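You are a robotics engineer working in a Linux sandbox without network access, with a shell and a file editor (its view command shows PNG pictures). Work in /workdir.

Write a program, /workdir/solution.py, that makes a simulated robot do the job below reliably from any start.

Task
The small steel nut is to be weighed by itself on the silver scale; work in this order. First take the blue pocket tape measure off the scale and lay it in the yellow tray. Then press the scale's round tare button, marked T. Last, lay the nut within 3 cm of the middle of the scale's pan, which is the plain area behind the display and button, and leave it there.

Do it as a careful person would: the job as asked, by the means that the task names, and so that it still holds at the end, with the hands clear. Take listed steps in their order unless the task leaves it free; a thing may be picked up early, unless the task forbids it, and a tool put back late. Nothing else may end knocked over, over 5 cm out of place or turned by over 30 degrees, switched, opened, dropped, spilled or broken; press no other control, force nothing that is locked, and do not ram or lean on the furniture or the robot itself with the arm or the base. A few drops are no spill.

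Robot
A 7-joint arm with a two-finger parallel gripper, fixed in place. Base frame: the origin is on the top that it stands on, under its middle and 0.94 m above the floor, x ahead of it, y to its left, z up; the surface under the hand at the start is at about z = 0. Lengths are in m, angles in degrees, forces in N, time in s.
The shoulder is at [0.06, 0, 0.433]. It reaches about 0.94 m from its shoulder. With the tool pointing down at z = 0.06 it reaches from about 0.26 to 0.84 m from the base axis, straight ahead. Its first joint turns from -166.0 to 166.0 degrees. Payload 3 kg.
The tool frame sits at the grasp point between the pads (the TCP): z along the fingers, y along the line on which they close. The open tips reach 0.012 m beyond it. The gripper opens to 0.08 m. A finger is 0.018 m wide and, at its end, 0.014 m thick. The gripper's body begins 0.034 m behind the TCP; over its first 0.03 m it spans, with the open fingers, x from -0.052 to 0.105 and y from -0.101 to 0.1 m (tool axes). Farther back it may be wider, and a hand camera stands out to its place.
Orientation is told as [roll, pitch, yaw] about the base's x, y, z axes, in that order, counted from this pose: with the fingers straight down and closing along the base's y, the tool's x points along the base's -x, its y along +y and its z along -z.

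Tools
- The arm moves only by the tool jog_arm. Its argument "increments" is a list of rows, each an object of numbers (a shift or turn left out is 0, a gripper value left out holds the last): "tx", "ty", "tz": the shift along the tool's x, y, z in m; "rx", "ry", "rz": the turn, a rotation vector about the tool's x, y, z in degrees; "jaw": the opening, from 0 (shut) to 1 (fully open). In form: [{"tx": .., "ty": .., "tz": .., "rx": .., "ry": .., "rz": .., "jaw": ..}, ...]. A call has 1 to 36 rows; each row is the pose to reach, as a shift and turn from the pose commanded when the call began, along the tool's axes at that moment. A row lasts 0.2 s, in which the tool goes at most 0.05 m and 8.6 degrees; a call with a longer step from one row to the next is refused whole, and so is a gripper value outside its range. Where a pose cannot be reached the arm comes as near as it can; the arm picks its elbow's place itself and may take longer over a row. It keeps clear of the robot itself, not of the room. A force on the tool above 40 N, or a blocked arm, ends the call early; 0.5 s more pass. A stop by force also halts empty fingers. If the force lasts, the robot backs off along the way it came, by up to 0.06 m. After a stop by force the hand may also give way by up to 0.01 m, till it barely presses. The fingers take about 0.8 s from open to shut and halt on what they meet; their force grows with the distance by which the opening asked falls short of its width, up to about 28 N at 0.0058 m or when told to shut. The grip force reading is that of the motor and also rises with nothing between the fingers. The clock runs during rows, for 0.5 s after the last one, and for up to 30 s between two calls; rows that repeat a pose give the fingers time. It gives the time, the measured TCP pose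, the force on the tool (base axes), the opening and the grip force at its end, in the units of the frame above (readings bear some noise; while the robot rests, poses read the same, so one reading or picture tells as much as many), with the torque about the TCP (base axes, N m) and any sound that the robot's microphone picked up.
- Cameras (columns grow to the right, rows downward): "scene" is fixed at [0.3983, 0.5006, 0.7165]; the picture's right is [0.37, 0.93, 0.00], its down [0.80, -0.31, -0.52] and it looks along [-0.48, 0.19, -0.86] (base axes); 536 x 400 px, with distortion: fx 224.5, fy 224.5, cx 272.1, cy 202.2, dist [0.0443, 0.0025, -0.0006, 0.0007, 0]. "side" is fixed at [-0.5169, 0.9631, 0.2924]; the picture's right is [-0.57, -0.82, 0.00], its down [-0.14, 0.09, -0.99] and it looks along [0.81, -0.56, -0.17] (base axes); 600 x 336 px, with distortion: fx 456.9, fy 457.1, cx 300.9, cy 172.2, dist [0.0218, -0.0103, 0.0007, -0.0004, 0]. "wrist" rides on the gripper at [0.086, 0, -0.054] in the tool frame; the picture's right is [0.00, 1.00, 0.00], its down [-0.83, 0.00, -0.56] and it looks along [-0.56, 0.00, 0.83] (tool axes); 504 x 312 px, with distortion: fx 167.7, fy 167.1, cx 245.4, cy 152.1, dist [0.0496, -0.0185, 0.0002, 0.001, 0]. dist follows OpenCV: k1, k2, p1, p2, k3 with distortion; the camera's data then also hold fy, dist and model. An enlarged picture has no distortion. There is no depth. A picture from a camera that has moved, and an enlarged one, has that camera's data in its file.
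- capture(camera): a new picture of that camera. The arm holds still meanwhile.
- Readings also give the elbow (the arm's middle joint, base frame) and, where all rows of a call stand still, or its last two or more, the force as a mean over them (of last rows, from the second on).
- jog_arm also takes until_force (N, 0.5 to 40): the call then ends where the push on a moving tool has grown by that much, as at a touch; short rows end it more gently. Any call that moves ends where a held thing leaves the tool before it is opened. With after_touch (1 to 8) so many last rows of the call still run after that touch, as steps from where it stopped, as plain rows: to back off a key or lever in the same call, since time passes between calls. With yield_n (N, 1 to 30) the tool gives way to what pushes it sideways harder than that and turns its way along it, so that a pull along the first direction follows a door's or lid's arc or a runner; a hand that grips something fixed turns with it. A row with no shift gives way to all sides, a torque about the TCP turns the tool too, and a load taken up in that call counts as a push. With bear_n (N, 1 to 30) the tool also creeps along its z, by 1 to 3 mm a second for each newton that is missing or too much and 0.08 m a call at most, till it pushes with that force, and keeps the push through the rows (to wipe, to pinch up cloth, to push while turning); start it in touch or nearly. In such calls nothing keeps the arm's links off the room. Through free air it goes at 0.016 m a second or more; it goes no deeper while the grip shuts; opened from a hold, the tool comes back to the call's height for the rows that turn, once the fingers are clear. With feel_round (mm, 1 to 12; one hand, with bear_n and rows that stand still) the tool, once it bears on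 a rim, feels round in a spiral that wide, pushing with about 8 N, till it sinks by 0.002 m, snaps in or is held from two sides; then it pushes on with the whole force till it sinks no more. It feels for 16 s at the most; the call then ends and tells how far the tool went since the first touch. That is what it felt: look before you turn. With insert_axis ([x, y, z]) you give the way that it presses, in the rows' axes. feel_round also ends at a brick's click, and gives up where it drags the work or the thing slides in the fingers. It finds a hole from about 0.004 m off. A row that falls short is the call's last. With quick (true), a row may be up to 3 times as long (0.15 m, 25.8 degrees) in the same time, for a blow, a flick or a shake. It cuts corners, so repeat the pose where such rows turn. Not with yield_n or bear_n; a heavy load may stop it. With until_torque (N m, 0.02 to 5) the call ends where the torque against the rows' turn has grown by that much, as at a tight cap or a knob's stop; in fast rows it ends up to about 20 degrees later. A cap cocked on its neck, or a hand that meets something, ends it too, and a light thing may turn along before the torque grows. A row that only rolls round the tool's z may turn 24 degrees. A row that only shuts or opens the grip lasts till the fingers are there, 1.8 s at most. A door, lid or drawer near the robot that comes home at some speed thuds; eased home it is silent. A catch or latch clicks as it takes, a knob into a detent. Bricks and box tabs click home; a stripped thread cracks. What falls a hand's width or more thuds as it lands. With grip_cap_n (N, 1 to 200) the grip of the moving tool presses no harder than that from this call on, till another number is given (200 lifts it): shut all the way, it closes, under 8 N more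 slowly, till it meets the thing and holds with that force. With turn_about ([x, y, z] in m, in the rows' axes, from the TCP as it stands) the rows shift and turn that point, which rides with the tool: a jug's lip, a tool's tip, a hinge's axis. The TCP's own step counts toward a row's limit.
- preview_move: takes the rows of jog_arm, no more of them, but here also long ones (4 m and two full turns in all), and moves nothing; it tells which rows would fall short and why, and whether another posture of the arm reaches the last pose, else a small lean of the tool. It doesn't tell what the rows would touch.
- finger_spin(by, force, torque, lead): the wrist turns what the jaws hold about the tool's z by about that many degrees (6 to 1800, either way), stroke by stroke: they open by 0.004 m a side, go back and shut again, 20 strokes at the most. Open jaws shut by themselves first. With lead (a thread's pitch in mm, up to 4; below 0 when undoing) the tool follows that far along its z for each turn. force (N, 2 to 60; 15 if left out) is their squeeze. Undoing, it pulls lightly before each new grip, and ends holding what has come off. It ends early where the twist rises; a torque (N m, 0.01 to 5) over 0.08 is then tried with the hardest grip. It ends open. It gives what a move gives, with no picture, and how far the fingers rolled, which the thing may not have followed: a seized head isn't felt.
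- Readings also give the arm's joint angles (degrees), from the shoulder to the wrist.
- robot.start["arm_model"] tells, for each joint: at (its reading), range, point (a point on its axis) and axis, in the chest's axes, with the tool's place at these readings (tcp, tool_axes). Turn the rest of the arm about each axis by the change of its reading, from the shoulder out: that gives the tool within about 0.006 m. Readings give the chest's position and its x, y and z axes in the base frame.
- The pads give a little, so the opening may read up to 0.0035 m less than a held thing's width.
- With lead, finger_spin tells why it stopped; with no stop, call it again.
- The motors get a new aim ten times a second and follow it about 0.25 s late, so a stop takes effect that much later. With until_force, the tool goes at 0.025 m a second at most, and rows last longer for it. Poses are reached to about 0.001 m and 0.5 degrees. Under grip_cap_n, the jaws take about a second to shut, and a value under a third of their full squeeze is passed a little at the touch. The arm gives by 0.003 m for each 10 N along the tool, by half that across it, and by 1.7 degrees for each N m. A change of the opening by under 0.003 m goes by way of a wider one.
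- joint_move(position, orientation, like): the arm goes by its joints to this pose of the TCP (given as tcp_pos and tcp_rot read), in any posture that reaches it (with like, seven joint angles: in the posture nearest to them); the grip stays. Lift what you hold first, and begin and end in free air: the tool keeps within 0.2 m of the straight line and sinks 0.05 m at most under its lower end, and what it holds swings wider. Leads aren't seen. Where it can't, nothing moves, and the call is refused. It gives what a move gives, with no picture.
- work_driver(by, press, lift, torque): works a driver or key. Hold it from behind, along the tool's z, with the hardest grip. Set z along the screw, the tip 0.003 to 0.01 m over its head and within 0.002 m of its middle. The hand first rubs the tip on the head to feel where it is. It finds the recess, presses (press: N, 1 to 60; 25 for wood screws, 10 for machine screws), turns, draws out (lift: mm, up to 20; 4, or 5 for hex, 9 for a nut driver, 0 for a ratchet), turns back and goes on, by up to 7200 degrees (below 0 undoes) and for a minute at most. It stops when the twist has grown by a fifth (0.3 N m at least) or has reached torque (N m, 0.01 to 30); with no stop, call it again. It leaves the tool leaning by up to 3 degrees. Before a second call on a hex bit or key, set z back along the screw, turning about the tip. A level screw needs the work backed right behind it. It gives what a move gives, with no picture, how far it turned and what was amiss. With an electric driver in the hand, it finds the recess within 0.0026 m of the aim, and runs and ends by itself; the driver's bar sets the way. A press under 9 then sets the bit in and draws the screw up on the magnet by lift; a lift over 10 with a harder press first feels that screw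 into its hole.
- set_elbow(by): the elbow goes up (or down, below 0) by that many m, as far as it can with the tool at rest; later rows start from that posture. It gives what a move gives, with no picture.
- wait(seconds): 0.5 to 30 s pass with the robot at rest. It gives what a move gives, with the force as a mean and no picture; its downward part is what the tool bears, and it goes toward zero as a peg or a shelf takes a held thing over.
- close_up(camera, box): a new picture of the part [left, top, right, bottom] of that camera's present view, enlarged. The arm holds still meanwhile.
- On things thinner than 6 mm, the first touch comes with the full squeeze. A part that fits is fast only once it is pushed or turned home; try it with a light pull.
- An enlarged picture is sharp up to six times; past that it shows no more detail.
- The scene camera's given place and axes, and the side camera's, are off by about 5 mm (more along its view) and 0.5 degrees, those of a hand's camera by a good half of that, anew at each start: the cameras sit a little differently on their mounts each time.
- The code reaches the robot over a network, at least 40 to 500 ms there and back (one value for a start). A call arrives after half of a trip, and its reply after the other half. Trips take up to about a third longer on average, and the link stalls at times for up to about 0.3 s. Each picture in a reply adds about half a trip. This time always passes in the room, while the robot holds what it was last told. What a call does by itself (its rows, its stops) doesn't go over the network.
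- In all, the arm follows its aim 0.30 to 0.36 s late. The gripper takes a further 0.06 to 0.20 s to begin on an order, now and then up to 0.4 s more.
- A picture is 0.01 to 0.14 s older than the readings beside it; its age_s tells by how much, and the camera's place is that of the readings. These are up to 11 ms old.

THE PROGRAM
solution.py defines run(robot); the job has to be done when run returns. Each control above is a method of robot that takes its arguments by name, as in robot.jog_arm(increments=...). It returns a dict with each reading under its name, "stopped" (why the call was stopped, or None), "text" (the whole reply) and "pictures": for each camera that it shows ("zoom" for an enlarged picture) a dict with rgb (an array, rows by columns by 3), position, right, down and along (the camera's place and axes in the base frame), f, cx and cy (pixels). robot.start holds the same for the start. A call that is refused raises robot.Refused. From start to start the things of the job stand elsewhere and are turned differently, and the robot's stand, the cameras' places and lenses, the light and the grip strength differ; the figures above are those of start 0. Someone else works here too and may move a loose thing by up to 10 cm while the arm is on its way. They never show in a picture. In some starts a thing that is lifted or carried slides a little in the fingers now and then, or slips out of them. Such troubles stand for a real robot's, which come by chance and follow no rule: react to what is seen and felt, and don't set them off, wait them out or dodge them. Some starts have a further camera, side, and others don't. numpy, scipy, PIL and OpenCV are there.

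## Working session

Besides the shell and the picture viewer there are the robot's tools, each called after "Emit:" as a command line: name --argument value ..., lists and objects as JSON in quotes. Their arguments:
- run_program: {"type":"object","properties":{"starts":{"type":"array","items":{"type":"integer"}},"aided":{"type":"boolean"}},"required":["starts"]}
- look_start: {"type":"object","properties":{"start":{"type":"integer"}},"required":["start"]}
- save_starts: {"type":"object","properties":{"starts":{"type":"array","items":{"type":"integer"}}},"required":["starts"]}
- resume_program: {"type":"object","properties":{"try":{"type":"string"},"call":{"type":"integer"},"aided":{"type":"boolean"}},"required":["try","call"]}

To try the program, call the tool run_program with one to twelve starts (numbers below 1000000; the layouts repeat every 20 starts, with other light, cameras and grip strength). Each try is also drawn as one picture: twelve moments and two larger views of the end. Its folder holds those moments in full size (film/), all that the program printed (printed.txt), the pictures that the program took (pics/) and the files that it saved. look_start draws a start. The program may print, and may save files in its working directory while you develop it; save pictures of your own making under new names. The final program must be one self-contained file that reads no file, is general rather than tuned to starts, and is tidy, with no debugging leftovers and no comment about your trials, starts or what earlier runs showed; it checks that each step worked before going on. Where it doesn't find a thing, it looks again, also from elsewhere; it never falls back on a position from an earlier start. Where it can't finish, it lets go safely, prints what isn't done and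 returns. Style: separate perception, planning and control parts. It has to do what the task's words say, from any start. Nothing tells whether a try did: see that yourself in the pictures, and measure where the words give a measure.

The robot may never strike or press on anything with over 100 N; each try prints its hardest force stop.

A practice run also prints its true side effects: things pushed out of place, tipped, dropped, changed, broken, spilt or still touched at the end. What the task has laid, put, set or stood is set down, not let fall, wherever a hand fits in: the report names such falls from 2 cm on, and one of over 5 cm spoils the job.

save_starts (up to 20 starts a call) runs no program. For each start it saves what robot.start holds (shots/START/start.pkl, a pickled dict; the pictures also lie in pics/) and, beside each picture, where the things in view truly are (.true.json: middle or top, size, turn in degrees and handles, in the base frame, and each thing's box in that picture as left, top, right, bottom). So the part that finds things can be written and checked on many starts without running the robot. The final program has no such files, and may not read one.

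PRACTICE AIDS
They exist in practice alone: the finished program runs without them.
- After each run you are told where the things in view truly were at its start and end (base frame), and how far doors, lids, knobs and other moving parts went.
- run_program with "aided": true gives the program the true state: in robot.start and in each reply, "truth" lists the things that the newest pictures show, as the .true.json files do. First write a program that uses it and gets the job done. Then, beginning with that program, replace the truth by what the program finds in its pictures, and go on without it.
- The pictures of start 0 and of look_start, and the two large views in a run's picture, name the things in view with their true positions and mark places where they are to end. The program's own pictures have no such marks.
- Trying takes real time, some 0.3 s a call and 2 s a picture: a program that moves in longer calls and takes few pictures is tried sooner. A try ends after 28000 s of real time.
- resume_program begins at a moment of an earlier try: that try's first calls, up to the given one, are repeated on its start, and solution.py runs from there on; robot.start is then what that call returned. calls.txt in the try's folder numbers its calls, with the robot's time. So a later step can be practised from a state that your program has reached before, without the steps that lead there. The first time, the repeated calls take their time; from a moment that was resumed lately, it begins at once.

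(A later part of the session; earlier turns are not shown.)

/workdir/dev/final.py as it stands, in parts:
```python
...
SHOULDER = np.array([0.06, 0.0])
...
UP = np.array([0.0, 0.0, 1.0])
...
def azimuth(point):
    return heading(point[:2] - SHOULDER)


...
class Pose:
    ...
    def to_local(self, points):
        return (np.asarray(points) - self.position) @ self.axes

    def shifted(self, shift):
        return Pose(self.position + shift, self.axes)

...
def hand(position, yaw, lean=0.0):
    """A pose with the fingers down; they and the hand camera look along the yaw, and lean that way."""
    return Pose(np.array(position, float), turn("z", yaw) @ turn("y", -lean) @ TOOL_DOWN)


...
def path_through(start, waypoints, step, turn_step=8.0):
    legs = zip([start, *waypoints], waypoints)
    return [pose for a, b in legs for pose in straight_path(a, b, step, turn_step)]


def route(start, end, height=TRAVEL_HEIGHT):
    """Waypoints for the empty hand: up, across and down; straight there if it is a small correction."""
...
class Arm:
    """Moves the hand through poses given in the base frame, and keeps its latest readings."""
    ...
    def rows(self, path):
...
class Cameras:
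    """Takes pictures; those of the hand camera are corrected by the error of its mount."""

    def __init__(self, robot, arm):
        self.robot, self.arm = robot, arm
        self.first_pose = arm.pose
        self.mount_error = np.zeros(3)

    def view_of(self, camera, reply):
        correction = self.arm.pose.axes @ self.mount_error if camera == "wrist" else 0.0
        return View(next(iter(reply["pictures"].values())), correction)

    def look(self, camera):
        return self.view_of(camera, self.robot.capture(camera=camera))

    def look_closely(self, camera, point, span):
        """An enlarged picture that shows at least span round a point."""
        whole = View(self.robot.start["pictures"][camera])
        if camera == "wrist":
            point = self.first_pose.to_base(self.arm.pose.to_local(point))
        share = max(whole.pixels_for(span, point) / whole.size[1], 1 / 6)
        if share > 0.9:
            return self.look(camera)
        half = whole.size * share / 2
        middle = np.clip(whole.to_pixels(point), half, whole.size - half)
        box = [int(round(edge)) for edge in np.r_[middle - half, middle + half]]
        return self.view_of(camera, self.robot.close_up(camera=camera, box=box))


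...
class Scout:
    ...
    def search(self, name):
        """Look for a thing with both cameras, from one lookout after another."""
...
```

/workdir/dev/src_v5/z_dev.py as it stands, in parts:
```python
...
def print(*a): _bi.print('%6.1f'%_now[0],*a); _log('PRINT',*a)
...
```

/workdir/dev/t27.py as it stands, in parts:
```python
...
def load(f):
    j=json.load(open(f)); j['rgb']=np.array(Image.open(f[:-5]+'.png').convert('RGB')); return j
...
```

Emit:
run_program --starts '[5010,5011,5012,5013,5014,5015,5016,5017,5018,5019]'

```text
start 5010: the program ran to its end; ended at 146 s after 101 calls; force stops 0; side effects: none; picture: runs/049_start5010/film.png
truly, at the start (base frame, m): pocket tape measure middle [0.405, 0.608, 0.034], turned -135.0 degrees; yellow to test tray top [0.019, 0.366, 0.002], turned -153.0 degrees; parts scale tare button middle [0.296, 0.644, 0.019], slid to -0.0 (shut 0.0, open 0.002); nut middle [0.233, 0.587, 0.004], turned -135.0 degrees; parts scale pan top [0.408, 0.61, 0.018], turned -135.0 degrees; yellow tray middle [0.019, 0.366, 0.018], turned -153.0 degrees
truly, at the end (base frame, m): pocket tape measure middle [0.014, 0.361, 0.02], turned -135.0 degrees; yellow to test tray top [0.019, 0.366, 0.002], turned -153.0 degrees; parts scale tare button middle [0.296, 0.644, 0.019], slid to -0.0 (shut 0.0, open 0.002); nut middle [0.41, 0.608, 0.022], turned -120.0 degrees; parts scale pan top [0.408, 0.61, 0.018], turned -135.0 degrees; yellow tray middle [0.019, 0.366, 0.018], turned -153.0 degrees; work glove middle [0.414, 0.395, 0.011]
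truly, parts that move: parts scale tare button slides from 0 (shut) to 2 (open) mm: -0 at the start, -0 to 2 on the way, -0 at the end; laptop lid turns from 0 (shut) to 125 (open) degrees: 96 at the start, 96 to 96 on the way, 96 at the end
Done: the tape measure is in the tray, the scale is tared, and the nut lies on its pan.

start 5011: the program ran to its end; ended at 206 s after 120 calls; force stops 0; side effects: none; picture: runs/049_start5011/film.png
truly, at the start (base frame, m): pocket tape measure middle [0.717, 0.193, 0.034], turned 180.0 degrees; yellow to test tray top [0.214, 0.297, 0.002], turned -26.0 degrees; parts scale tare button middle [0.665, 0.296, 0.019], slid to -0.0 (shut 0.0, open 0.002); nut middle [0.58, 0.3, 0.004], turned 180.0 degrees; parts scale pan top [0.72, 0.192, 0.018], turned 180.0 degrees; work glove middle [0.572, 0.036, 0.011]; parts scale middle [0.72, 0.21, 0.009], turned 180.0 degrees; pull-out desk tray middle [0.66, 0.149, -0.099], slid to 0.0 (shut 0.0, open 0.25); yellow tray middle [0.214, 0.297, 0.018], turned -26.0 degrees; paper towel roll middle [0.434, -0.146, 0.105], turned 180.0 degrees
truly, at the end (base frame, m): pocket tape measure middle [0.209, 0.296, 0.02], turned -180.0 degrees; yellow to test tray top [0.214, 0.297, 0.002], turned -26.0 degrees; parts scale tare button middle [0.665, 0.296, 0.019], slid to -0.0 (shut 0.0, open 0.002); nut middle [0.721, 0.189, 0.022], turned -165.0 degrees; parts scale pan top [0.72, 0.192, 0.018], turned 180.0 degrees; yellow tray middle [0.214, 0.297, 0.018], turned -26.0 degrees
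truly, parts that move: parts scale tare button slides from 0 (shut) to 2 (open) mm: -0 at the start, -0 to 2 on the way, -0 at the end; pull-out desk tray slides from 0 (shut) to 250 (open) mm: 0 at the start, 0 to 0 on the way, 0 at the end; laptop lid turns from 0 (shut) to 125 (open) degrees: 96 at the start, 96 to 96 on the way, 96 at the end
Trying again to lay the nut on the middle of the pan: the nut slipped out of the fingers.
Done: the tape measure is in the tray, the scale is tared, and the nut lies on its pan.

start 5012: the program ran to its end; ended at 197 s after 121 calls; force stops 0; side effects: none; picture: runs/049_start5012/film.png
truly, at the start (base frame, m): pocket tape measure middle [0.405, 0.608, 0.034], turned -135.0 degrees; yellow to test tray top [0.073, 0.349, 0.002], turned 161.0 degrees; parts scale tare button middle [0.296, 0.644, 0.019], slid to -0.0 (shut 0.0, open 0.002); nut middle [0.233, 0.587, 0.004], turned -135.0 degrees; parts scale pan top [0.408, 0.61, 0.018], turned -135.0 degrees; yellow tray middle [0.073, 0.349, 0.018], turned 161.0 degrees; work glove middle [0.414, 0.395, 0.011]
truly, at the end (base frame, m): pocket tape measure middle [0.069, 0.345, 0.02], turned -135.0 degrees; yellow to test tray top [0.073, 0.349, 0.002], turned 161.0 degrees; parts scale tare button middle [0.296, 0.644, 0.019], slid to -0.0 (shut 0.0, open 0.002); nut middle [0.409, 0.61, 0.022], turned -120.0 degrees; parts scale pan top [0.408, 0.61, 0.018], turned -135.0 degrees; yellow tray middle [0.073, 0.349, 0.018], turned 161.0 degrees; work glove middle [0.414, 0.395, 0.011]; paper towel roll middle [0.445, 0.169, 0.105], turned -135.0 degrees
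truly, parts that move: parts scale tare button slides from 0 (shut) to 2 (open) mm: -0 at the start, -0 to 2 on the way, -0 at the end; pull-out desk tray slides from 0 (shut) to 250 (open) mm: 0 at the start, 0 to 0 on the way, 0 at the end; laptop lid turns from 0 (shut) to 125 (open) degrees: 96 at the start, 96 to 96 on the way, 96 at the end
Trying again to lay the tape measure in the tray: the tape measure slipped out of the fingers.
Done: the tape measure is in the tray, the scale is tared, and the nut lies on its pan.

start 5013: the program ran to its end; ended at 153 s after 104 calls; force stops 0; side effects: none; picture: runs/049_start5013/film.png
truly, at the start (base frame, m): pocket tape measure middle [0.37, 0.643, 0.034], turned -135.0 degrees; yellow to test tray top [0.014, 0.354, 0.002], turned 0.0 degrees; parts scale tare button middle [0.261, 0.68, 0.019], slid to -0.0 (shut 0.0, open 0.002); nut middle [0.198, 0.622, 0.004], turned -135.0 degrees; parts scale pan top [0.373, 0.645, 0.018], turned -135.0 degrees; yellow tray middle [0.014, 0.354, 0.018], turned 0.0 degrees; work glove middle [0.378, 0.43, 0.011]; paper towel roll middle [0.41, 0.204, 0.105], turned -135.0 degrees; parts scale middle [0.36, 0.658, 0.009], turned -135.0 degrees
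truly, at the end (base frame, m): pocket tape measure middle [0.011, 0.349, 0.02], turned -135.0 degrees; yellow to test tray top [0.014, 0.354, 0.002], turned 0.0 degrees; parts scale tare button middle [0.261, 0.68, 0.019], slid to -0.0 (shut 0.0, open 0.002); nut middle [0.376, 0.645, 0.022], turned -115.0 degrees; parts scale pan top [0.373, 0.645, 0.018], turned -135.0 degrees; yellow tray middle [0.014, 0.354, 0.018], turned 0.0 degrees; work glove middle [0.378, 0.43, 0.011]; paper towel roll middle [0.41, 0.204, 0.105], turned -135.0 degrees
truly, parts that move: parts scale tare button slides from 0 (shut) to 2 (open) mm: -0 at the start, -0 to 2 on the way, -0 at the end; laptop lid turns from 0 (shut) to 125 (open) degrees: 96 at the start, 96 to 96 on the way, 96 at the end
Done: the tape measure is in the tray, the scale is tared, and the nut lies on its pan.

start 5014: the program ran to its end; ended at 187 s after 117 calls; force stops 0; side effects: none; picture: runs/049_start5014/film.png
truly, at the start (base frame, m): pocket tape measure middle [0.667, 0.193, 0.034], turned 180.0 degrees; yellow to test tray top [0.179, 0.277, 0.002], turned -73.0 degrees; parts scale tare button middle [0.615, 0.296, 0.019], slid to -0.0 (shut 0.0, open 0.002); nut middle [0.53, 0.3, 0.004], turned 180.0 degrees; parts scale pan top [0.67, 0.192, 0.018], turned 180.0 degrees; paper towel roll middle [0.384, -0.146, 0.105], turned 180.0 degrees; work glove middle [0.522, 0.036, 0.011]; laptop lead middle [0.596, -0.192, 0.005]; parts scale middle [0.67, 0.21, 0.009], turned 180.0 degrees; long cardboard box middle [0.455, -0.31, 0.068], turned 172.0 degrees
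truly, at the end (base frame, m): pocket tape measure middle [0.174, 0.279, 0.02], turned -179.0 degrees; yellow to test tray top [0.179, 0.277, 0.002], turned -73.0 degrees; parts scale tare button middle [0.615, 0.296, 0.019], slid to -0.0 (shut 0.0, open 0.002); nut middle [0.669, 0.193, 0.022], turned 137.0 degrees; parts scale pan top [0.67, 0.192, 0.018], turned 180.0 degrees; yellow tray middle [0.179, 0.277, 0.018], turned -73.0 degrees
truly, parts that move: parts scale tare button slides from 0 (shut) to 2 (open) mm: -0 at the start, -0 to 2 on the way, -0 at the end; pull-out desk tray slides from 0 (shut) to 250 (open) mm: 0 at the start, 0 to 0 on the way, 0 at the end; laptop lid turns from 0 (shut) to 125 (open) degrees: 96 at the start, 96 to 96 on the way, 96 at the end
Trying again to lay the tape measure in the tray: the tape measure slipped out of the fingers.
Done: the tape measure is in the tray, the scale is tared, and the nut lies on its pan.

start 5015: the program ran to its end; ended at 141 s after 97 calls; force stops 0; side effects: none; picture: runs/049_start5015/film.png
truly, at the start (base frame, m): pocket tape measure middle [0.37, 0.573, 0.034], turned -135.0 degrees; yellow to test tray top [0.081, 0.465, 0.002], turned -63.0 degrees; parts scale tare button middle [0.261, 0.609, 0.019], slid to -0.0 (shut 0.0, open 0.002); nut middle [0.198, 0.552, 0.004], turned -135.0 degrees; parts scale pan top [0.373, 0.574, 0.018], turned -135.0 degrees; work glove middle [0.378, 0.359, 0.011]; paper towel roll middle [0.41, 0.133, 0.105], turned -135.0 degrees; parts scale middle [0.36, 0.587, 0.009], turned -135.0 degrees; yellow tray middle [0.081, 0.465, 0.018], turned -63.0 degrees
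truly, at the end (base frame, m): pocket tape measure middle [0.077, 0.462, 0.02], turned -135.0 degrees; yellow to test tray top [0.081, 0.465, 0.002], turned -63.0 degrees; parts scale tare button middle [0.261, 0.609, 0.019], slid to -0.0 (shut 0.0, open 0.002); nut middle [0.377, 0.575, 0.022], turned -178.0 degrees; parts scale pan top [0.373, 0.574, 0.018], turned -135.0 degrees; yellow tray middle [0.081, 0.465, 0.018], turned -63.0 degrees; parts scale middle [0.36, 0.587, 0.009], turned -135.0 degrees; work glove middle [0.378, 0.359, 0.011]
truly, parts that move: parts scale tare button slides from 0 (shut) to 2 (open) mm: -0 at the start, -0 to 2 on the way, -0 at the end; laptop lid turns from 0 (shut) to 125 (open) degrees: 96 at the start, 96 to 96 on the way, 96 at the end
Done: the tape measure is in the tray, the scale is tared, and the nut lies on its pan.

start 5016: the program ran to its end; ended at 148 s after 97 calls; force stops 0; side effects: none; picture: runs/049_start5016/film.png
truly, at the start (base frame, m): pocket tape measure middle [0.37, 0.643, 0.034], turned -135.0 degrees; yellow to test tray top [0.012, 0.38, 0.002], turned 36.0 degrees; parts scale tare button middle [0.261, 0.68, 0.019], slid to -0.0 (shut 0.0, open 0.002); nut middle [0.198, 0.622, 0.004], turned -135.0 degrees; parts scale pan top [0.373, 0.645, 0.018], turned -135.0 degrees; yellow tray middle [0.012, 0.38, 0.018], turned 36.0 degrees; work glove middle [0.378, 0.43, 0.011]; parts scale middle [0.36, 0.658, 0.009], turned -135.0 degrees; paper towel roll middle [0.41, 0.204, 0.105], turned -135.0 degrees
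truly, at the end (base frame, m): pocket tape measure middle [0.006, 0.376, 0.02], turned -135.0 degrees; yellow to test tray top [0.012, 0.38, 0.002], turned 36.0 degrees; parts scale tare button middle [0.261, 0.68, 0.019], slid to -0.0 (shut 0.0, open 0.002); nut middle [0.375, 0.645, 0.022], turned -176.0 degrees; parts scale pan top [0.373, 0.645, 0.018], turned -135.0 degrees; yellow tray middle [0.012, 0.38, 0.018], turned 36.0 degrees; work glove middle [0.378, 0.43, 0.011]; paper towel roll middle [0.41, 0.204, 0.105], turned -135.0 degrees
truly, parts that move: parts scale tare button slides from 0 (shut) to 2 (open) mm: -0 at the start, -0 to 2 on the way, -0 at the end; laptop lid turns from 0 (shut) to 125 (open) degrees: 96 at the start, 96 to 96 on the way, 96 at the end
Done: the tape measure is in the tray, the scale is tared, and the nut lies on its pan.

start 5017: the program ran to its end; ended at 178 s after 109 calls; force stops 0; side effects: none; picture: runs/049_start5017/film.png
truly, at the start (base frame, m): pocket tape measure middle [0.37, 0.643, 0.034], turned -135.0 degrees; yellow to test tray top [0.13, 0.338, 0.002], turned 55.0 degrees; parts scale tare button middle [0.261, 0.68, 0.019], slid to -0.0 (shut 0.0, open 0.002); nut middle [0.198, 0.622, 0.004], turned -135.0 degrees; parts scale pan top [0.373, 0.645, 0.018], turned -135.0 degrees; paper towel roll middle [0.41, 0.204, 0.105], turned -135.0 degrees; work glove middle [0.378, 0.43, 0.011]; long cardboard box middle [0.576, 0.138, 0.068], turned -143.0 degrees; laptop lead middle [0.593, 0.321, 0.005]; yellow tray middle [0.13, 0.338, 0.018], turned 55.0 degrees; laptop power supply middle [0.29, 0.021, 0.014], turned -135.0 degrees; right monitor screen middle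 [0.74, 0.093, 0.402], turned to 2.9 degrees (shut -4.0, open 14.0)
truly, at the end (base frame, m): pocket tape measure middle [0.124, 0.336, 0.02], turned -135.0 degrees; yellow to test tray top [0.13, 0.338, 0.002], turned 55.0 degrees; parts scale tare button middle [0.261, 0.68, 0.019], slid to -0.0 (shut 0.0, open 0.002); nut middle [0.373, 0.644, 0.022], turned -176.0 degrees; parts scale pan top [0.373, 0.645, 0.018], turned -135.0 degrees; yellow tray middle [0.13, 0.338, 0.018], turned 55.0 degrees; work glove middle [0.378, 0.43, 0.011]; paper towel roll middle [0.41, 0.204, 0.105], turned -135.0 degrees; laptop power supply middle [0.29, 0.021, 0.014], turned -135.0 degrees; parts scale middle [0.36, 0.658, 0.009], turned -135.0 degrees; pull-out desk tray middle [0.361, 0.572, -0.099], slid to 0.0 (shut 0.0, open 0.25)
truly, parts that move: parts scale tare button slides from 0 (shut) to 2 (open) mm: -0 at the start, -0 to 2 on the way, -0 at the end; right monitor screen turns from -4 (shut) to 14 (open) degrees: 2.9 at the start, 2.9 to 2.9 on the way, 2.9 at the end; pull-out desk tray slides from 0 (shut) to 250 (open) mm: 0 at the start, 0 to 0 on the way, 0 at the end; laptop lid turns from 0 (shut) to 125 (open) degrees: 96 at the start, 96 to 96 on the way, 96 at the end
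Done: the tape measure is in the tray, the scale is tared, and the nut lies on its pan.

start 5018: the program ran to its end; ended at 265 s after 988 calls; force stops 0; side effects: none; picture: runs/049_start5018/film.png
truly, at the start (base frame, m): pocket tape measure middle [0.37, 0.714, 0.034], turned -135.0 degrees; yellow to test tray top [0.076, 0.572, 0.002], turned 99.0 degrees; parts scale tare button middle [0.261, 0.75, 0.019], slid to -0.0 (shut 0.0, open 0.002); nut middle [0.198, 0.693, 0.004], turned -135.0 degrees; parts scale pan top [0.373, 0.716, 0.018], turned -135.0 degrees; yellow tray middle [0.076, 0.572, 0.018], turned 99.0 degrees; work glove middle [0.378, 0.501, 0.011]; paper towel roll middle [0.41, 0.275, 0.105], turned -135.0 degrees
truly, at the end (base frame, m): pocket tape measure middle [0.355, 0.794, 0.034], turned -135.0 degrees; yellow to test tray top [0.076, 0.572, 0.002], turned 99.0 degrees; parts scale tare button middle [0.261, 0.75, 0.019], slid to -0.0 (shut 0.0, open 0.002); nut middle [0.198, 0.693, 0.004], turned -135.0 degrees; parts scale pan top [0.373, 0.716, 0.018], turned -135.0 degrees; parts scale middle [0.36, 0.728, 0.009], turned -135.0 degrees; work glove middle [0.378, 0.501, 0.011]; pull-out desk tray middle [0.361, 0.643, -0.099], slid to 0.0 (shut 0.0, open 0.25); laptop lid middle [0.639, 0.793, 0.159], turned to 96.0 degrees (shut 0.0, open 125.0); yellow tray middle [0.076, 0.572, 0.018], turned 99.0 degrees
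truly, parts that move: parts scale tare button slides from 0 (shut) to 2 (open) mm: -0 at the start, -0 to -0 on the way, -0 at the end; pull-out desk tray slides from 0 (shut) to 250 (open) mm: 0 at the start, 0 to 0 on the way, 0 at the end; laptop lid turns from 0 (shut) to 125 (open) degrees: 96 at the start, 96 to 96 on the way, 96 at the end
Trying again to lay the tape measure in the tray: there is no way to reach the tape measure.
Trying again to lay the tape measure in the tray: there is no way to reach the tape measure.
Trying again to lay the tape measure in the tray: there is no way to reach the tape measure.
Trying again to lay the tape measure in the tray: there is no way to reach the tape measure.
Trying again to lay the tape measure in the tray: there is no way to reach the tape measure.
Trying again to lay the tape measure in the tray: there is no way to reach the tape measure.
Trying again to lay the tape measure in the tray: there is no way to reach the tape measure.
Trying again to lay the tape measure in the tray: there is no way to reach the tape measure.
Trying again to lay the tape measure in the tray: there is no way to reach the tape measure.
Trying again to lay the tape measure in the tray: there is no way to reach the tape measure.
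Trying again to lay the tape measure in the tray: there is no way to reach the tape measure.
Trying again to lay the tape measure in the tray: there is no way to reach the tape measure.
Stopped: too many attempts. Not done: lay the tape measure in the tray; press the tare button; lay the nut on the middle of the pan; check that the tape measure is still in the tray.

start 5019: the program ran to its end; ended at 146 s after 107 calls; force stops 0; side effects: none; picture: runs/049_start5019/film.png
truly, at the start (base frame, m): pocket tape measure middle [0.717, 0.193, 0.034], turned 180.0 degrees; yellow to test tray top [0.318, 0.289, 0.002], turned 11.0 degrees; parts scale tare button middle [0.665, 0.296, 0.019], slid to -0.0 (shut 0.0, open 0.002); nut middle [0.58, 0.3, 0.004], turned 180.0 degrees; parts scale pan top [0.72, 0.192, 0.018], turned 180.0 degrees; work glove middle [0.572, 0.036, 0.011]; paper towel roll middle [0.434, -0.146, 0.105], turned 180.0 degrees; yellow tray middle [0.318, 0.289, 0.018], turned 11.0 degrees; parts scale middle [0.72, 0.21, 0.009], turned 180.0 degrees
truly, at the end (base frame, m): pocket tape measure middle [0.314, 0.292, 0.02], turned -180.0 degrees; yellow to test tray top [0.318, 0.289, 0.002], turned 11.0 degrees; parts scale tare button middle [0.665, 0.296, 0.019], slid to -0.0 (shut 0.0, open 0.002); nut middle [0.718, 0.192, 0.022], turned -164.0 degrees; parts scale pan top [0.72, 0.192, 0.018], turned 180.0 degrees; yellow tray middle [0.318, 0.289, 0.018], turned 11.0 degrees; work glove middle [0.572, 0.036, 0.011]
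truly, parts that move: parts scale tare button slides from 0 (shut) to 2 (open) mm: -0 at the start, -0 to 2 on the way, -0 at the end; laptop lid turns from 0 (shut) to 125 (open) degrees: 96 at the start, 96 to 96 on the way, 96 at the end
Done: the tape measure is in the tray, the scale is tared, and the nut lies on its pan.
```

View /workdir/runs/049_start5018/film.png

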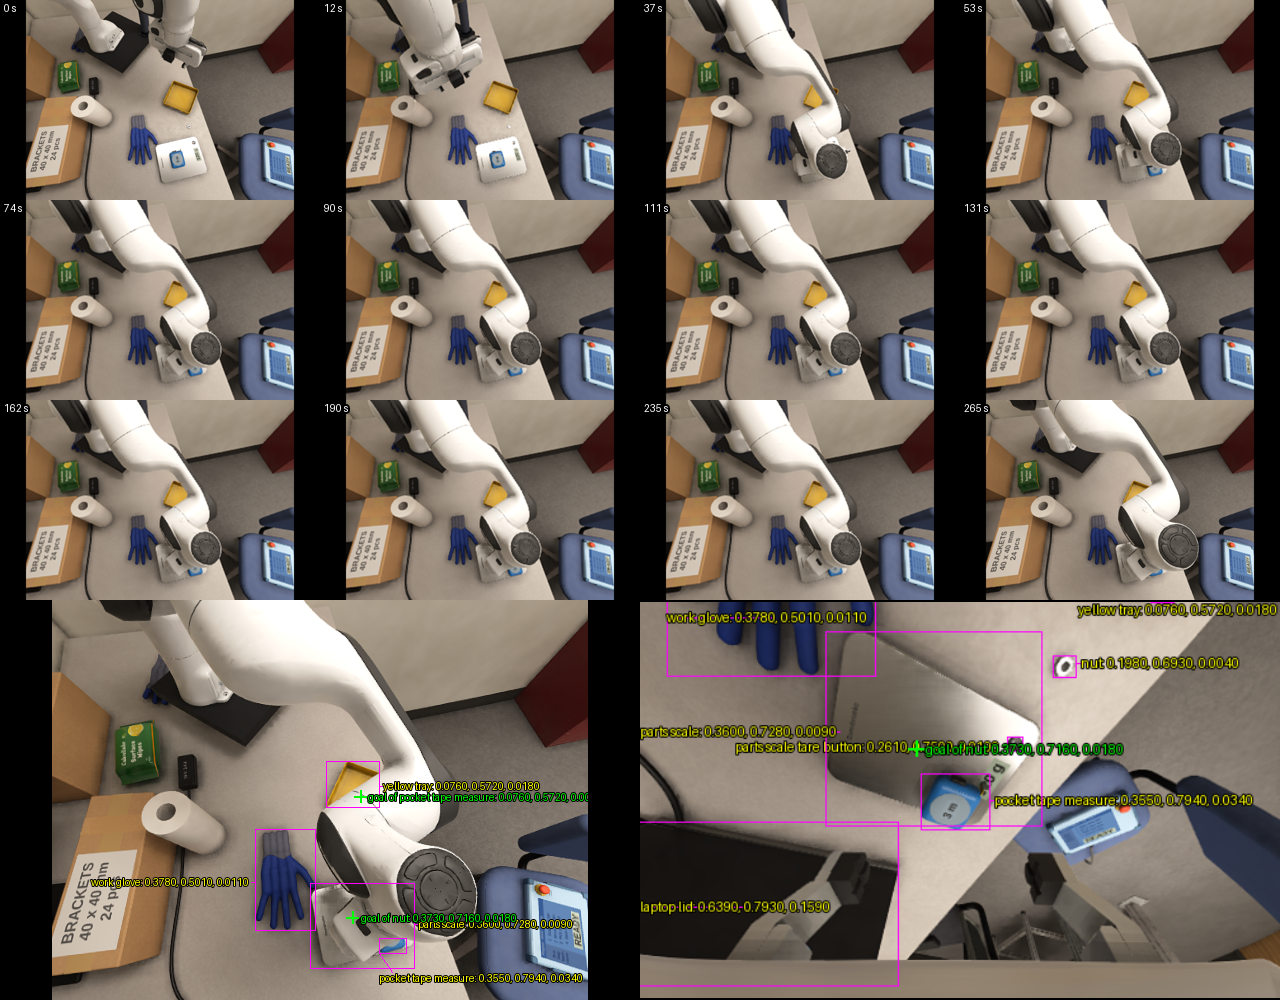

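```bash
cd /workdir/runs/049_start5018 && ls; ls pics | head -40; grep -v preview calls.txt | head -60 | cut -c1-200; grep -c preview calls.txt
```

```text
calls.txt
film
film.png
pics
printed.txt
solution.py
000_scene.json
000_scene.png
000_side.json
000_side.png
000_wrist.json
000_wrist.png
001_scene.json
001_scene.png
002_zoom.json
002_zoom.png
007_wrist.json
007_wrist.png
008_zoom.json
008_zoom.png
010_wrist.json
010_wrist.png
011_zoom.json
011_zoom.png
012_zoom.json
012_zoom.png
015_wrist.json
015_wrist.png
016_zoom.json
016_zoom.png
017_zoom.json
017_zoom.png
020_zoom.json
020_zoom.png
022_zoom.json
022_zoom.png
025_zoom.json
025_zoom.png
027_zoom.json
027_zoom.png
030_zoom.json
030_zoom.png
033_zoom.json
033_zoom.png
034_wrist.json
034_wrist.png
1 0.1 s capture
2 0.7 s close_up
3 3.1 s jog_arm
4 6.2 s joint_move
5 7.2 s jog_arm
6 7.3 s capture
7 8.0 s close_up
8 9.7 s jog_arm
9 9.9 s capture
10 10.4 s close_up
11 10.8 s close_up
12 12.5 s jog_arm
13 12.7 s capture
14 13.5 s close_up
15 14.2 s close_up
16 18.4 s jog_arm
17 18.6 s close_up
18 20.3 s jog_arm
19 20.4 s close_up
20 23.5 s jog_arm
21 23.7 s close_up
22 27.6 s jog_arm
23 27.7 s close_up
24 30.4 s jog_arm
25 30.6 s close_up
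26 32.2 s jog_arm
27 33.6 s jog_arm
28 33.8 s close_up
29 34.2 s capture
33 37.1 s jog_arm
34 37.3 s close_up
35 39.8 s jog_arm
36 40.0 s close_up
37 42.2 s jog_arm
38 42.4 s close_up
39 43.5 s capture
40 44.0 s close_up
41 46.8 s jog_arm
42 47.0 s close_up
115 59.5 s jog_arm
116 60.5 s jog_arm
117 61.5 s jog_arm
118 63.9 s jog_arm
119 64.1 s close_up
120 64.6 s capture
193 77.1 s jog_arm
194 78.5 s jog_arm
195 79.5 s jog_arm
196 80.5 s jog_arm
197 82.0 s jog_arm
198 82.1 s close_up
199 82.8 s capture
272 95.0 s jog_arm
273 96.4 s jog_arm
274 97.5 s jog_arm
275 98.5 s jog_arm
276 100.0 s jog_arm
277 100.1 s close_up
278 100.5 s capture
351 112.9 s jog_arm
867
```

```bash
cd /workdir/dev && cat kin.py; python - <<'E'
import pickle,numpy as np
np.set_printoptions(precision=4,suppress=True)
s=pickle.load(open('/workdir/shots/18/start.pkl','rb'))
m=s['arm_model']
for k,v in m.items(): print(k,np.array(v))
P=np.array(m['point']); print(np.linalg.norm(np.diff(P,axis=0),axis=1), np.linalg.norm(P[-1]-m['tcp']))
E
```

```text
from cam import *
from scipy.spatial.transform import Rotation as Rot
R0=np.diag([-1.,1,-1])
def ori(yaw,lean=0): return Rot.from_euler('z',yaw,degrees=True).as_matrix()@Rot.from_euler('y',-lean,degrees=True).as_matrix()@R0
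M=load(10)['arm_model']; AT=np.array(M['at']); PT=np.array(M['point'])+[0,0,.433]; AX=np.array(M['axis']); AX/=np.linalg.norm(AX,axis=1)[:,None]
def fk(q):
    R=np.eye(3); t=np.zeros(3); P=[];A=[]
    for i in range(7):
        p=R@PT[i]+t; a=R@AX[i]; P.append(p);A.append(a)
        Q=Rot.from_rotvec(a*np.radians(q[i]-AT[i])).as_matrix(); R=Q@R; t=Q@(t-p)+p
    x=R@(np.array(M['tcp'])+[0,0,.433])+t; Rt=R@np.array(M['tool_axes']).T
    P=np.array(P);A=np.array(A)
    return x,Rt,np.vstack([np.cross(A,x-P).T,A.T]),P
def follow(q,p,R,n=30,W=np.ones(7)):
    q=np.array(q,float); x0,Rs,_,_=fk(q); w=Rot.from_matrix(R@Rs.T).as_rotvec()
    for k in range(1,n+1):
        xt=x0+(np.array(p)-x0)*k/n; Rt=Rot.from_rotvec(w*k/n).as_matrix()@Rs
        for it in range(4):
            x,Rc,J,P=fk(q); e=np.r_[xt-x,Rot.from_matrix(Rt@Rc.T).as_rotvec()]
            q+=np.degrees(W*(J.T@np.linalg.solve(J*W@J.T+1e-6*np.eye(6),e)))
    return q,P[3]
if __name__=='__main__':
    np.set_printoptions(precision=3,suppress=True)
    q0=[52.3,-50.9,65.1,157.0,52.2,63.1,75.7]
    print(fk(q0)[0],fk(q0)[3])
    print(follow(q0,[-0.1682,0.5023,0.3302],ori(0)),'seen [10.7, -61.2, 88.9, 119.3, 63.8, 77.4, 74.0]')
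    print(follow(q0,[-0.0414,0.3618,0.3264],ori(5.3)),'seen [27.2, -79.1, 73.2, 150.8, 70.2, 88.7, 49.7]')
    print(follow([11.0,-58.5,89.8,119.7,61.9,75.1,74.8],[-0.0269,0.5393,0.32],ori(14)),'seen [-6.9, -87.1, 79.4, 119.5, 82.3, 98.0, 38.9]')
at [125.82  13.72 -19.42 121.04   6.28  46.16 102.55]
range [[-164.  164.]
 [ -99.   99.]
 [-164.  164.]
 [   6.  174.]
 [-164.  164.]
 [ -33.  179.]
 [-209.  119.]]
point [[ 0.06    0.      0.    ]
 [ 0.06    0.      0.    ]
 [ 0.0161  0.0608  0.307 ]
 [-0.0058  0.1381  0.2886]
 [-0.0872  0.462   0.0818]
 [-0.0872  0.462   0.0818]
 [-0.1063  0.5479 -0.0252]]
axis [[ 0.      0.      1.    ]
 [-0.8108 -0.5853  0.    ]
 [-0.1388  0.1923  0.9715]
 [-0.9538 -0.29   -0.0789]
 [-0.1568  0.7041 -0.6926]
 [-0.9761 -0.2173  0.0001]
 [-0.0001  0.     -1.    ]]
slides [False False False False False False False]
tcp [-0.1064  0.5479 -0.1252]
tool_axes [[-1.     -0.0001  0.0001]
 [-0.0001  1.      0.    ]
 [-0.0001  0.     -1.    ]]
[0.     0.316  0.0824 0.3928 0.     0.1385] 0.1000000499999875
```

```bash
cd /workdir && cat dev/final.py > solution.py && cat >> solution.py <<'E'

def stretch(pose):
    x, y, z = pose.to_local([*SHOULDER, 0.433])
    return np.hypot(np.hypot(x, y) - 0.088, z + 0.207)
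def run(robot):
    arm=Arm(robot) if 'tcp_pos' in robot.start else None
    if arm is None:
        robot.start.update({k:v for k,v in robot.wait(seconds=0.5).items() if k!='pictures'}); arm=Arm(robot)
    print(arm.pose.position,arm.joints)
    for c,face in (([0.355,0.794,0.037],45),([0.37,0.81,0.037],66),([0.34,0.77,0.037],30)):
      for yaw in (face,face+180):
        for lean in (16,24,32,40,48):
            pose=hand(c,yaw,lean*np.sign(np.cos(np.radians(yaw-azimuth(np.array(c))))))
            way=[*route(arm.pose,pose.shifted(0.036*UP)),pose]
            path=path_through(arm.pose,way,step=0.2,turn_step=45)
            t=robot.preview_move(increments=arm.rows(path))['text']
            print(c,yaw,lean,'stretch %.3f'%stretch(pose),len(path),t[:200].replace('\n',' '))
E
```

```text
(no output)
```

Emit:
resume_program --try "049_start5018" --call 41

```text
start 5018: the program ran to its end; ended at 51 s after 30 calls; force stops 0; side effects: none; picture: runs/050_start5018/film.png
truly, at the start (base frame, m): pocket tape measure middle [0.37, 0.714, 0.034], turned -135.0 degrees; yellow to test tray top [0.076, 0.572, 0.002], turned 99.0 degrees; parts scale tare button middle [0.261, 0.75, 0.019], slid to -0.0 (shut 0.0, open 0.002); nut middle [0.198, 0.693, 0.004], turned -135.0 degrees; parts scale pan top [0.373, 0.716, 0.018], turned -135.0 degrees; yellow tray middle [0.076, 0.572, 0.018], turned 99.0 degrees; work glove middle [0.378, 0.501, 0.011]; paper towel roll middle [0.41, 0.275, 0.105], turned -135.0 degrees
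truly, at the end (base frame, m): pocket tape measure middle [0.355, 0.794, 0.034], turned -135.0 degrees; yellow to test tray top [0.076, 0.572, 0.002], turned 99.0 degrees; parts scale tare button middle [0.261, 0.75, 0.019], slid to -0.0 (shut 0.0, open 0.002); nut middle [0.198, 0.693, 0.004], turned -135.0 degrees; parts scale pan top [0.373, 0.716, 0.018], turned -135.0 degrees; parts scale middle [0.36, 0.728, 0.009], turned -135.0 degrees; pull-out desk tray middle [0.361, 0.643, -0.099], slid to 0.0 (shut 0.0, open 0.25); work glove middle [0.378, 0.501, 0.011]; yellow tray middle [0.076, 0.572, 0.018], turned 99.0 degrees; laptop lid middle [0.639, 0.793, 0.159], turned to 96.0 degrees (shut 0.0, open 125.0); laptop lead middle [0.593, 0.392, 0.005]
truly, parts that move: parts scale tare button slides from 0 (shut) to 2 (open) mm: -0 at the start, -0 to -0 on the way, -0 at the end; pull-out desk tray slides from 0 (shut) to 250 (open) mm: 0 at the start, 0 to 0 on the way, 0 at the end; laptop lid turns from 0 (shut) to 125 (open) degrees: 96 at the start, 96 to 96 on the way, 96 at the end
5: joint 2 at its end (1 is at the shoulder); short by 0.024 m and 0.0 degrees; no clear posture reaches the last pose from here)
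[0.37, 0.81, 0.037] 246 16 stretch 0.759 8 would fall short: row 3, 4, 5, 6, 7, 8 (row 3: the arm is stretched; short by 0.021 m and 40.0 degrees; no clear posture reaches the last pose from here)
[0.37, 0.81, 0.037] 246 24 stretch 0.744 8 would fall short: row 2, 3, 4, 5, 6, 7, 8 (row 2: the arm is stretched; short by 0.005 m and 7.0 degrees; no clear posture reaches the last pose from here)
[0.37, 0.81, 0.037] 246 32 stretch 0.733 8 would fall short: row 2, 3, 4, 5, 6, 7, 8 (row 2: the arm is stretched; short by 0.007 m and 11.0 degrees; no clear posture reaches the last pose from here)
[0.37, 0.81, 0.037] 246 40 stretch 0.729 8 would fall short: row 2, 3, 4, 5, 6, 8 (row 2: the arm is stretched; short by 0.009 m and 15.0 degrees; no clear posture reaches the last pose from here)
[0.37, 0.81, 0.037] 246 48 stretch 0.730 8 would fall short: row 2, 3, 4, 5, 6, 8 (row 2: the arm is stretched; short by 0.011 m and 17.0 degrees; no clear posture reaches the last pose from here)
[0.34, 0.77, 0.037] 30 16 stretch 0.723 4 would fall short: row 4 (row 4: the arm is stretched; short by 0.012 m and 0.0 degrees; no clear posture reaches the last pose from here)
[0.34, 0.77, 0.037] 30 24 stretch 0.711 4 every row is in reach
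[0.34, 0.77, 0.037] 30 32 stretch 0.702 4 every row is in reach
[0.34, 0.77, 0.037] 30 40 stretch 0.697 4 every row is in reach
[0.34, 0.77, 0.037] 30 48 stretch 0.693 5 every row is in reach
[0.34, 0.77, 0.037] 210 16 stretch 0.723 7 would fall short: row 3, 4, 7 (row 3: the arm is stretched; short by 0.01 m and 31.0 degrees; no clear posture reaches the last pose from here)
[0.34, 0.77, 0.037] 210 24 stretch 0.711 7 would fall short: row 3, 4 (row 3: the arm is stretched; short by 0.015 m and 43.0 degrees; another posture of the arm reaches the last pose)
[0.34, 0.77, 0.037] 210 32 stretch 0.702 7 would fall short: row 2, 3, 4, 5 (row 2: the arm is stretched; short by 0.005 m and 9.0 degrees; another posture of the arm reaches the last pose)
[0.34, 0.77, 0.037] 210 40 stretch 0.697 7 would fall short: row 2, 3, 4, 5 (row 2: the arm is stretched; short by 0.006 m and 15.0 degrees; another posture of the arm reaches the last pose)
[0.34, 0.77, 0.037] 210 48 stretch 0.693 7 would fall short: row 2, 3, 4, 5 (row 2: the arm is stretched; short by 0.007 m and 20.0 degrees; another posture of the arm reaches the last pose)
```

```bash
cd /workdir && cut -c1-210 runs/050_start5018/printed.txt | head -18
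```

```text
[0.3298 0.7222 0.1231] [74.9, 66.6, -9.0, 59.1, 10.1, 55.1, 20.2]
[0.355, 0.794, 0.037] 45 16 stretch 0.743 4 would fall short: row 3, 4 (row 3: the arm is stretched; short by 0.049 m and 0.0 degrees; no clear posture reaches the last pose from here)
[0.355, 0.794, 0.037] 45 24 stretch 0.729 4 would fall short: row 4 (row 4: the arm is stretched; short by 0.036 m and 0.0 degrees; no clear posture reaches the last pose from here)
[0.355, 0.794, 0.037] 45 32 stretch 0.719 4 every row is in reach
[0.355, 0.794, 0.037] 45 40 stretch 0.713 4 every row is in reach
[0.355, 0.794, 0.037] 45 48 stretch 0.711 5 every row is in reach
[0.355, 0.794, 0.037] 225 16 stretch 0.743 8 would fall short: row 3, 4, 5, 6, 7, 8 (row 3: the arm is stretched; short by 0.014 m and 29.0 degrees; no clear posture reaches the last pose from here)
[0.355, 0.794, 0.037] 225 24 stretch 0.729 8 would fall short: row 3, 4, 5, 6, 8 (row 3: the arm is stretched; short by 0.018 m and 37.0 degrees; no clear posture reaches the last pose from here)
[0.355, 0.794, 0.037] 225 32 stretch 0.719 8 would fall short: row 2, 3, 4, 5, 6 (row 2: the arm is stretched; short by 0.005 m and 7.0 degrees; another posture of the arm reaches the last pose)
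[0.355, 0.794, 0.037] 225 40 stretch 0.713 8 would fall short: row 2, 3, 4, 5, 6 (row 2: the arm is stretched; short by 0.006 m and 11.0 degrees; another posture of the arm reaches the last pose)
[0.355, 0.794, 0.037] 225 48 stretch 0.711 8 would fall short: row 2, 3, 4, 5, 6 (row 2: the arm is stretched; short by 0.008 m and 14.0 degrees; another posture of the arm reaches the last pose)
[0.37, 0.81, 0.037] 66 16 stretch 0.759 4 would fall short: row 2, 3, 4 (row 2: the arm is stretched; short by 0.035 m and 9.0 degrees; no clear posture reaches the last pose from here)
[0.37, 0.81, 0.037] 66 24 stretch 0.744 4 would fall short: row 2, 3, 4 (row 2: the arm is stretched; short by 0.004 m and 1.0 degrees; no clear posture reaches the last pose from here)
[0.37, 0.81, 0.037] 66 32 stretch 0.733 4 would fall short: row 4 (row 4: the arm is stretched; short by 0.037 m and 0.0 degrees; no clear posture reaches the last pose from here)
[0.37, 0.81, 0.037] 66 40 stretch 0.729 5 would fall short: row 5 (row 5: the arm is stretched; short by 0.023 m and 0.0 degrees; no clear posture reaches the last pose from here)
[0.37, 0.81, 0.037] 66 48 stretch 0.730 5 would fall short: row 5 (row 5: joint 2 at its end (1 is at the shoulder); short by 0.024 m and 0.0 degrees; no clear posture reaches the last pose from here)
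[0.37, 0.81, 0.037] 246 16 stretch 0.759 8 would fall short: row 3, 4, 5, 6, 7, 8 (row 3: the arm is stretched; short by 0.021 m and 40.0 degrees; no clear posture reaches the last pose from here)
[0.37, 0.81, 0.037] 246 24 stretch 0.744 8 would fall short: row 2, 3, 4, 5, 6, 7, 8 (row 2: the arm is stretched; short by 0.005 m and 7.0 degrees; no clear posture reaches the last pose from here)
```

```bash
cd /workdir && python - <<'E'
import glob,re,numpy as np
n=0
for f in sorted(glob.glob('runs/*/log.txt')):
    L=open(f).read().split('\n'); n+=1
    first={}; out=[]; gripped=0
    for l in L:
        m=re.search(r"(measure_\w+) \[([^\]]+)\] yaw (\S+)",l)
        if "{'jaw': 0.0}" in l: gripped+=1
        if not m: continue
        k=m.group(1); p=np.array(m.group(2).split(),float); y=float(m.group(3))
        if k=='measure_tape' and gripped>0 or k in('measure_nut','measure_standing_nut') and gripped>2 or k=='measure_standing_nut': continue
        if k not in first: first[k]=(p,y); continue
        d=p-first[k][0]
        if np.hypot(*d[:2])>0.028:
            out.append(f"{k[8:]} t={l.split()[0]} d={np.hypot(*d[:2])*100:.1f}cm r={np.hypot(p[0]-.06,p[1]):.3f} dyaw={(y-first[k][1]+90)%180-90:.0f} z={p[2]:.3f}")
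        first[k]=(p,y)
    if out: print(f.split('/')[1],out)
print(n)
E
```

```text
015_start2 ['tape t=62.4 d=4.7cm r=0.760 dyaw=0 z=0.037', 'held_tape t=88.9 d=28.1cm r=0.559 dyaw=0 z=0.060', 'nut t=165.7 d=9.9cm r=0.624 dyaw=7 z=0.004']
017_start0 ['held_tape t=66.0 d=36.3cm r=0.457 dyaw=-1 z=0.059']
017_start1 ['held_tape t=52.3 d=46.5cm r=0.292 dyaw=-40 z=0.061', 'held_tape t=102.4 d=46.5cm r=0.757 dyaw=40 z=0.052', 'held_tape t=114.2 d=46.4cm r=0.293 dyaw=41 z=0.059']
017_start11 ['held_tape t=52.9 d=51.4cm r=0.330 dyaw=-1 z=0.057', 'nut t=122.3 d=8.7cm r=0.611 dyaw=52 z=0.004']
017_start15 ['held_tape t=53.1 d=30.9cm r=0.460 dyaw=-1 z=0.059']
017_start153 ['held_tape t=58.4 d=44.9cm r=0.362 dyaw=-1 z=0.057']
017_start2 ['held_tape t=48.4 d=30.0cm r=0.559 dyaw=-1 z=0.060']
017_start5 ['held_tape t=42.4 d=35.4cm r=0.422 dyaw=0 z=0.059']
017_start8 ['held_tape t=51.1 d=42.3cm r=0.359 dyaw=-0 z=0.060', 'nut t=130.1 d=7.3cm r=0.750 dyaw=-1 z=0.004']
018_start1 ['tape t=6.6 d=25.1cm r=0.683 dyaw=-21 z=0.150', 'tape t=20.5 d=23.8cm r=0.750 dyaw=25 z=0.033', 'held_tape t=88.0 d=11.9cm r=0.638 dyaw=-1 z=0.062', 'held_tape t=96.6 d=34.5cm r=0.294 dyaw=-37 z=0.063']
018_start124 ['held_tape t=61.8 d=42.3cm r=0.408 dyaw=-0 z=0.059']
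018_start14 ['held_tape t=77.8 d=14.1cm r=0.516 dyaw=-0 z=0.061', 'held_tape t=108.2 d=12.2cm r=0.419 dyaw=-1 z=0.061', 'held_tape t=114.5 d=23.8cm r=0.298 dyaw=-0 z=0.059']
018_start147 ['held_tape t=56.5 d=42.8cm r=0.354 dyaw=0 z=0.056']
018_start18 ['held_tape t=52.1 d=33.0cm r=0.572 dyaw=-0 z=0.059']
018_start201 ['held_tape t=56.9 d=45.8cm r=0.291 dyaw=-40 z=0.060']
018_start226 ['held_tape t=53.6 d=42.8cm r=0.463 dyaw=0 z=0.059']
018_start3 ['held_tape t=63.1 d=40.0cm r=0.311 dyaw=-21 z=0.060']
018_start5 ['tape t=28.3 d=7.7cm r=0.746 dyaw=1 z=0.033', 'held_tape t=71.0 d=36.5cm r=0.423 dyaw=-1 z=0.061']
019_start159 ['tape t=15.1 d=8.0cm r=0.728 dyaw=3 z=0.033', 'held_tape t=57.6 d=41.7cm r=0.385 dyaw=-0 z=0.060']
019_start160 ['tape t=40.5 d=8.2cm r=0.792 dyaw=18 z=0.033', 'held_tape t=68.8 d=39.0cm r=0.453 dyaw=-1 z=0.059']
019_start161 ['held_tape t=50.5 d=45.1cm r=0.303 dyaw=-40 z=0.058']
019_start162 ['held_tape t=48.0 d=30.2cm r=0.556 dyaw=-0 z=0.060']
019_start163 ['tape t=28.4 d=7.7cm r=0.730 dyaw=0 z=0.033', 'held_tape t=56.9 d=41.6cm r=0.310 dyaw=-20 z=0.061']
019_start164 ['held_tape t=57.4 d=42.3cm r=0.405 dyaw=-1 z=0.060', 'nut t=116.2 d=6.5cm r=0.547 dyaw=-2 z=0.004']
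019_start165 ['held_tape t=43.8 d=35.6cm r=0.416 dyaw=0 z=0.060']
019_start166 ['tape t=18.1 d=8.7cm r=0.802 dyaw=4 z=0.025', 'held_tape t=64.9 d=42.5cm r=0.452 dyaw=0 z=0.064']
019_start167 ['held_tape t=62.8 d=41.4cm r=0.370 dyaw=-0 z=0.055']
019_start168 ['held_tape t=48.6 d=42.4cm r=0.361 dyaw=1 z=0.058']
020_start172 ['tray t=41.2 d=8.6cm r=0.380 dyaw=-5 z=0.000', 'tray t=69.2 d=8.5cm r=0.344 dyaw=5 z=0.000']
020_start174 ['tape t=31.7 d=6.6cm r=0.696 dyaw=0 z=0.033']
020_start176 ['tape t=21.7 d=4.7cm r=0.765 dyaw=-1 z=0.033']
021_start179 ['tape t=15.0 d=10.1cm r=0.741 dyaw=5 z=0.015']
021_start181 ['tray t=208.7 d=7.3cm r=0.247 dyaw=6 z=0.000', 'tray t=222.1 d=7.4cm r=0.293 dyaw=82 z=0.000']
021_start182 ['tape t=34.3 d=5.7cm r=0.731 dyaw=1 z=0.033']
021_start183 ['scale t=196.8 d=11.4cm r=0.793 dyaw=13 z=0.018']
023_start186 ['tray t=46.3 d=3.1cm r=0.461 dyaw=1 z=0.000', 'tray t=71.5 d=3.2cm r=0.459 dyaw=1 z=0.000']
023_start187 ['tray t=40.6 d=8.4cm r=0.308 dyaw=-1 z=0.000', 'tray t=52.1 d=8.5cm r=0.361 dyaw=-0 z=0.000']
023_start188 ['tape t=43.4 d=8.3cm r=0.829 dyaw=-2 z=0.033']
023_start189 ['tape t=36.7 d=8.3cm r=0.807 dyaw=-90 z=0.033']
024_start187 ['tray t=39.2 d=8.1cm r=0.310 dyaw=-2 z=0.000', 'tray t=50.3 d=8.2cm r=0.361 dyaw=0 z=0.000']
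024_start189 ['tape t=35.3 d=5.3cm r=0.805 dyaw=-18 z=0.039']
024_start191 ['tray t=225.9 d=6.5cm r=0.390 dyaw=11 z=0.000', 'tray t=234.2 d=5.9cm r=0.333 dyaw=-12 z=0.000']
024_start192 ['tape t=13.8 d=8.3cm r=0.757 dyaw=-2 z=0.033']
024_start194 ['tape t=38.6 d=6.8cm r=0.678 dyaw=90 z=0.033']
025_start307 ['nut t=98.6 d=9.5cm r=0.612 dyaw=6 z=0.004']
025_start309 ['tray t=52.0 d=9.6cm r=0.519 dyaw=86 z=0.000', 'tray t=65.4 d=9.5cm r=0.485 dyaw=4 z=0.000']
025_start311 ['tape t=15.0 d=6.1cm r=0.740 dyaw=-0 z=0.033', 'scale t=41.6 d=21.2cm r=0.825 dyaw=-30 z=0.018', 'scale t=76.7 d=21.3cm r=0.689 dyaw=30 z=0.018']
028_start1015 ['scale t=11.1 d=32.4cm r=0.653 dyaw=-55 z=0.018']
031_start2013 ['tape t=32.1 d=5.6cm r=0.755 dyaw=-1 z=0.033']
037_start406 ['tape t=36.2 d=7.4cm r=0.808 dyaw=0 z=0.033']
037_start411 ['tape t=14.8 d=6.7cm r=0.706 dyaw=3 z=0.033']
037_start413 ['tape t=39.6 d=6.6cm r=0.744 dyaw=1 z=0.033']
040_start4012 ['nut t=110.5 d=6.8cm r=0.565 dyaw=-3 z=0.004']
044_start515 ['tape t=55.5 d=8.7cm r=0.723 dyaw=0 z=0.033']
045_start528 ['tape t=39.6 d=6.6cm r=0.842 dyaw=0 z=0.033']
047_start557 ['tape t=39.3 d=5.0cm r=0.753 dyaw=65 z=0.041']
131
```

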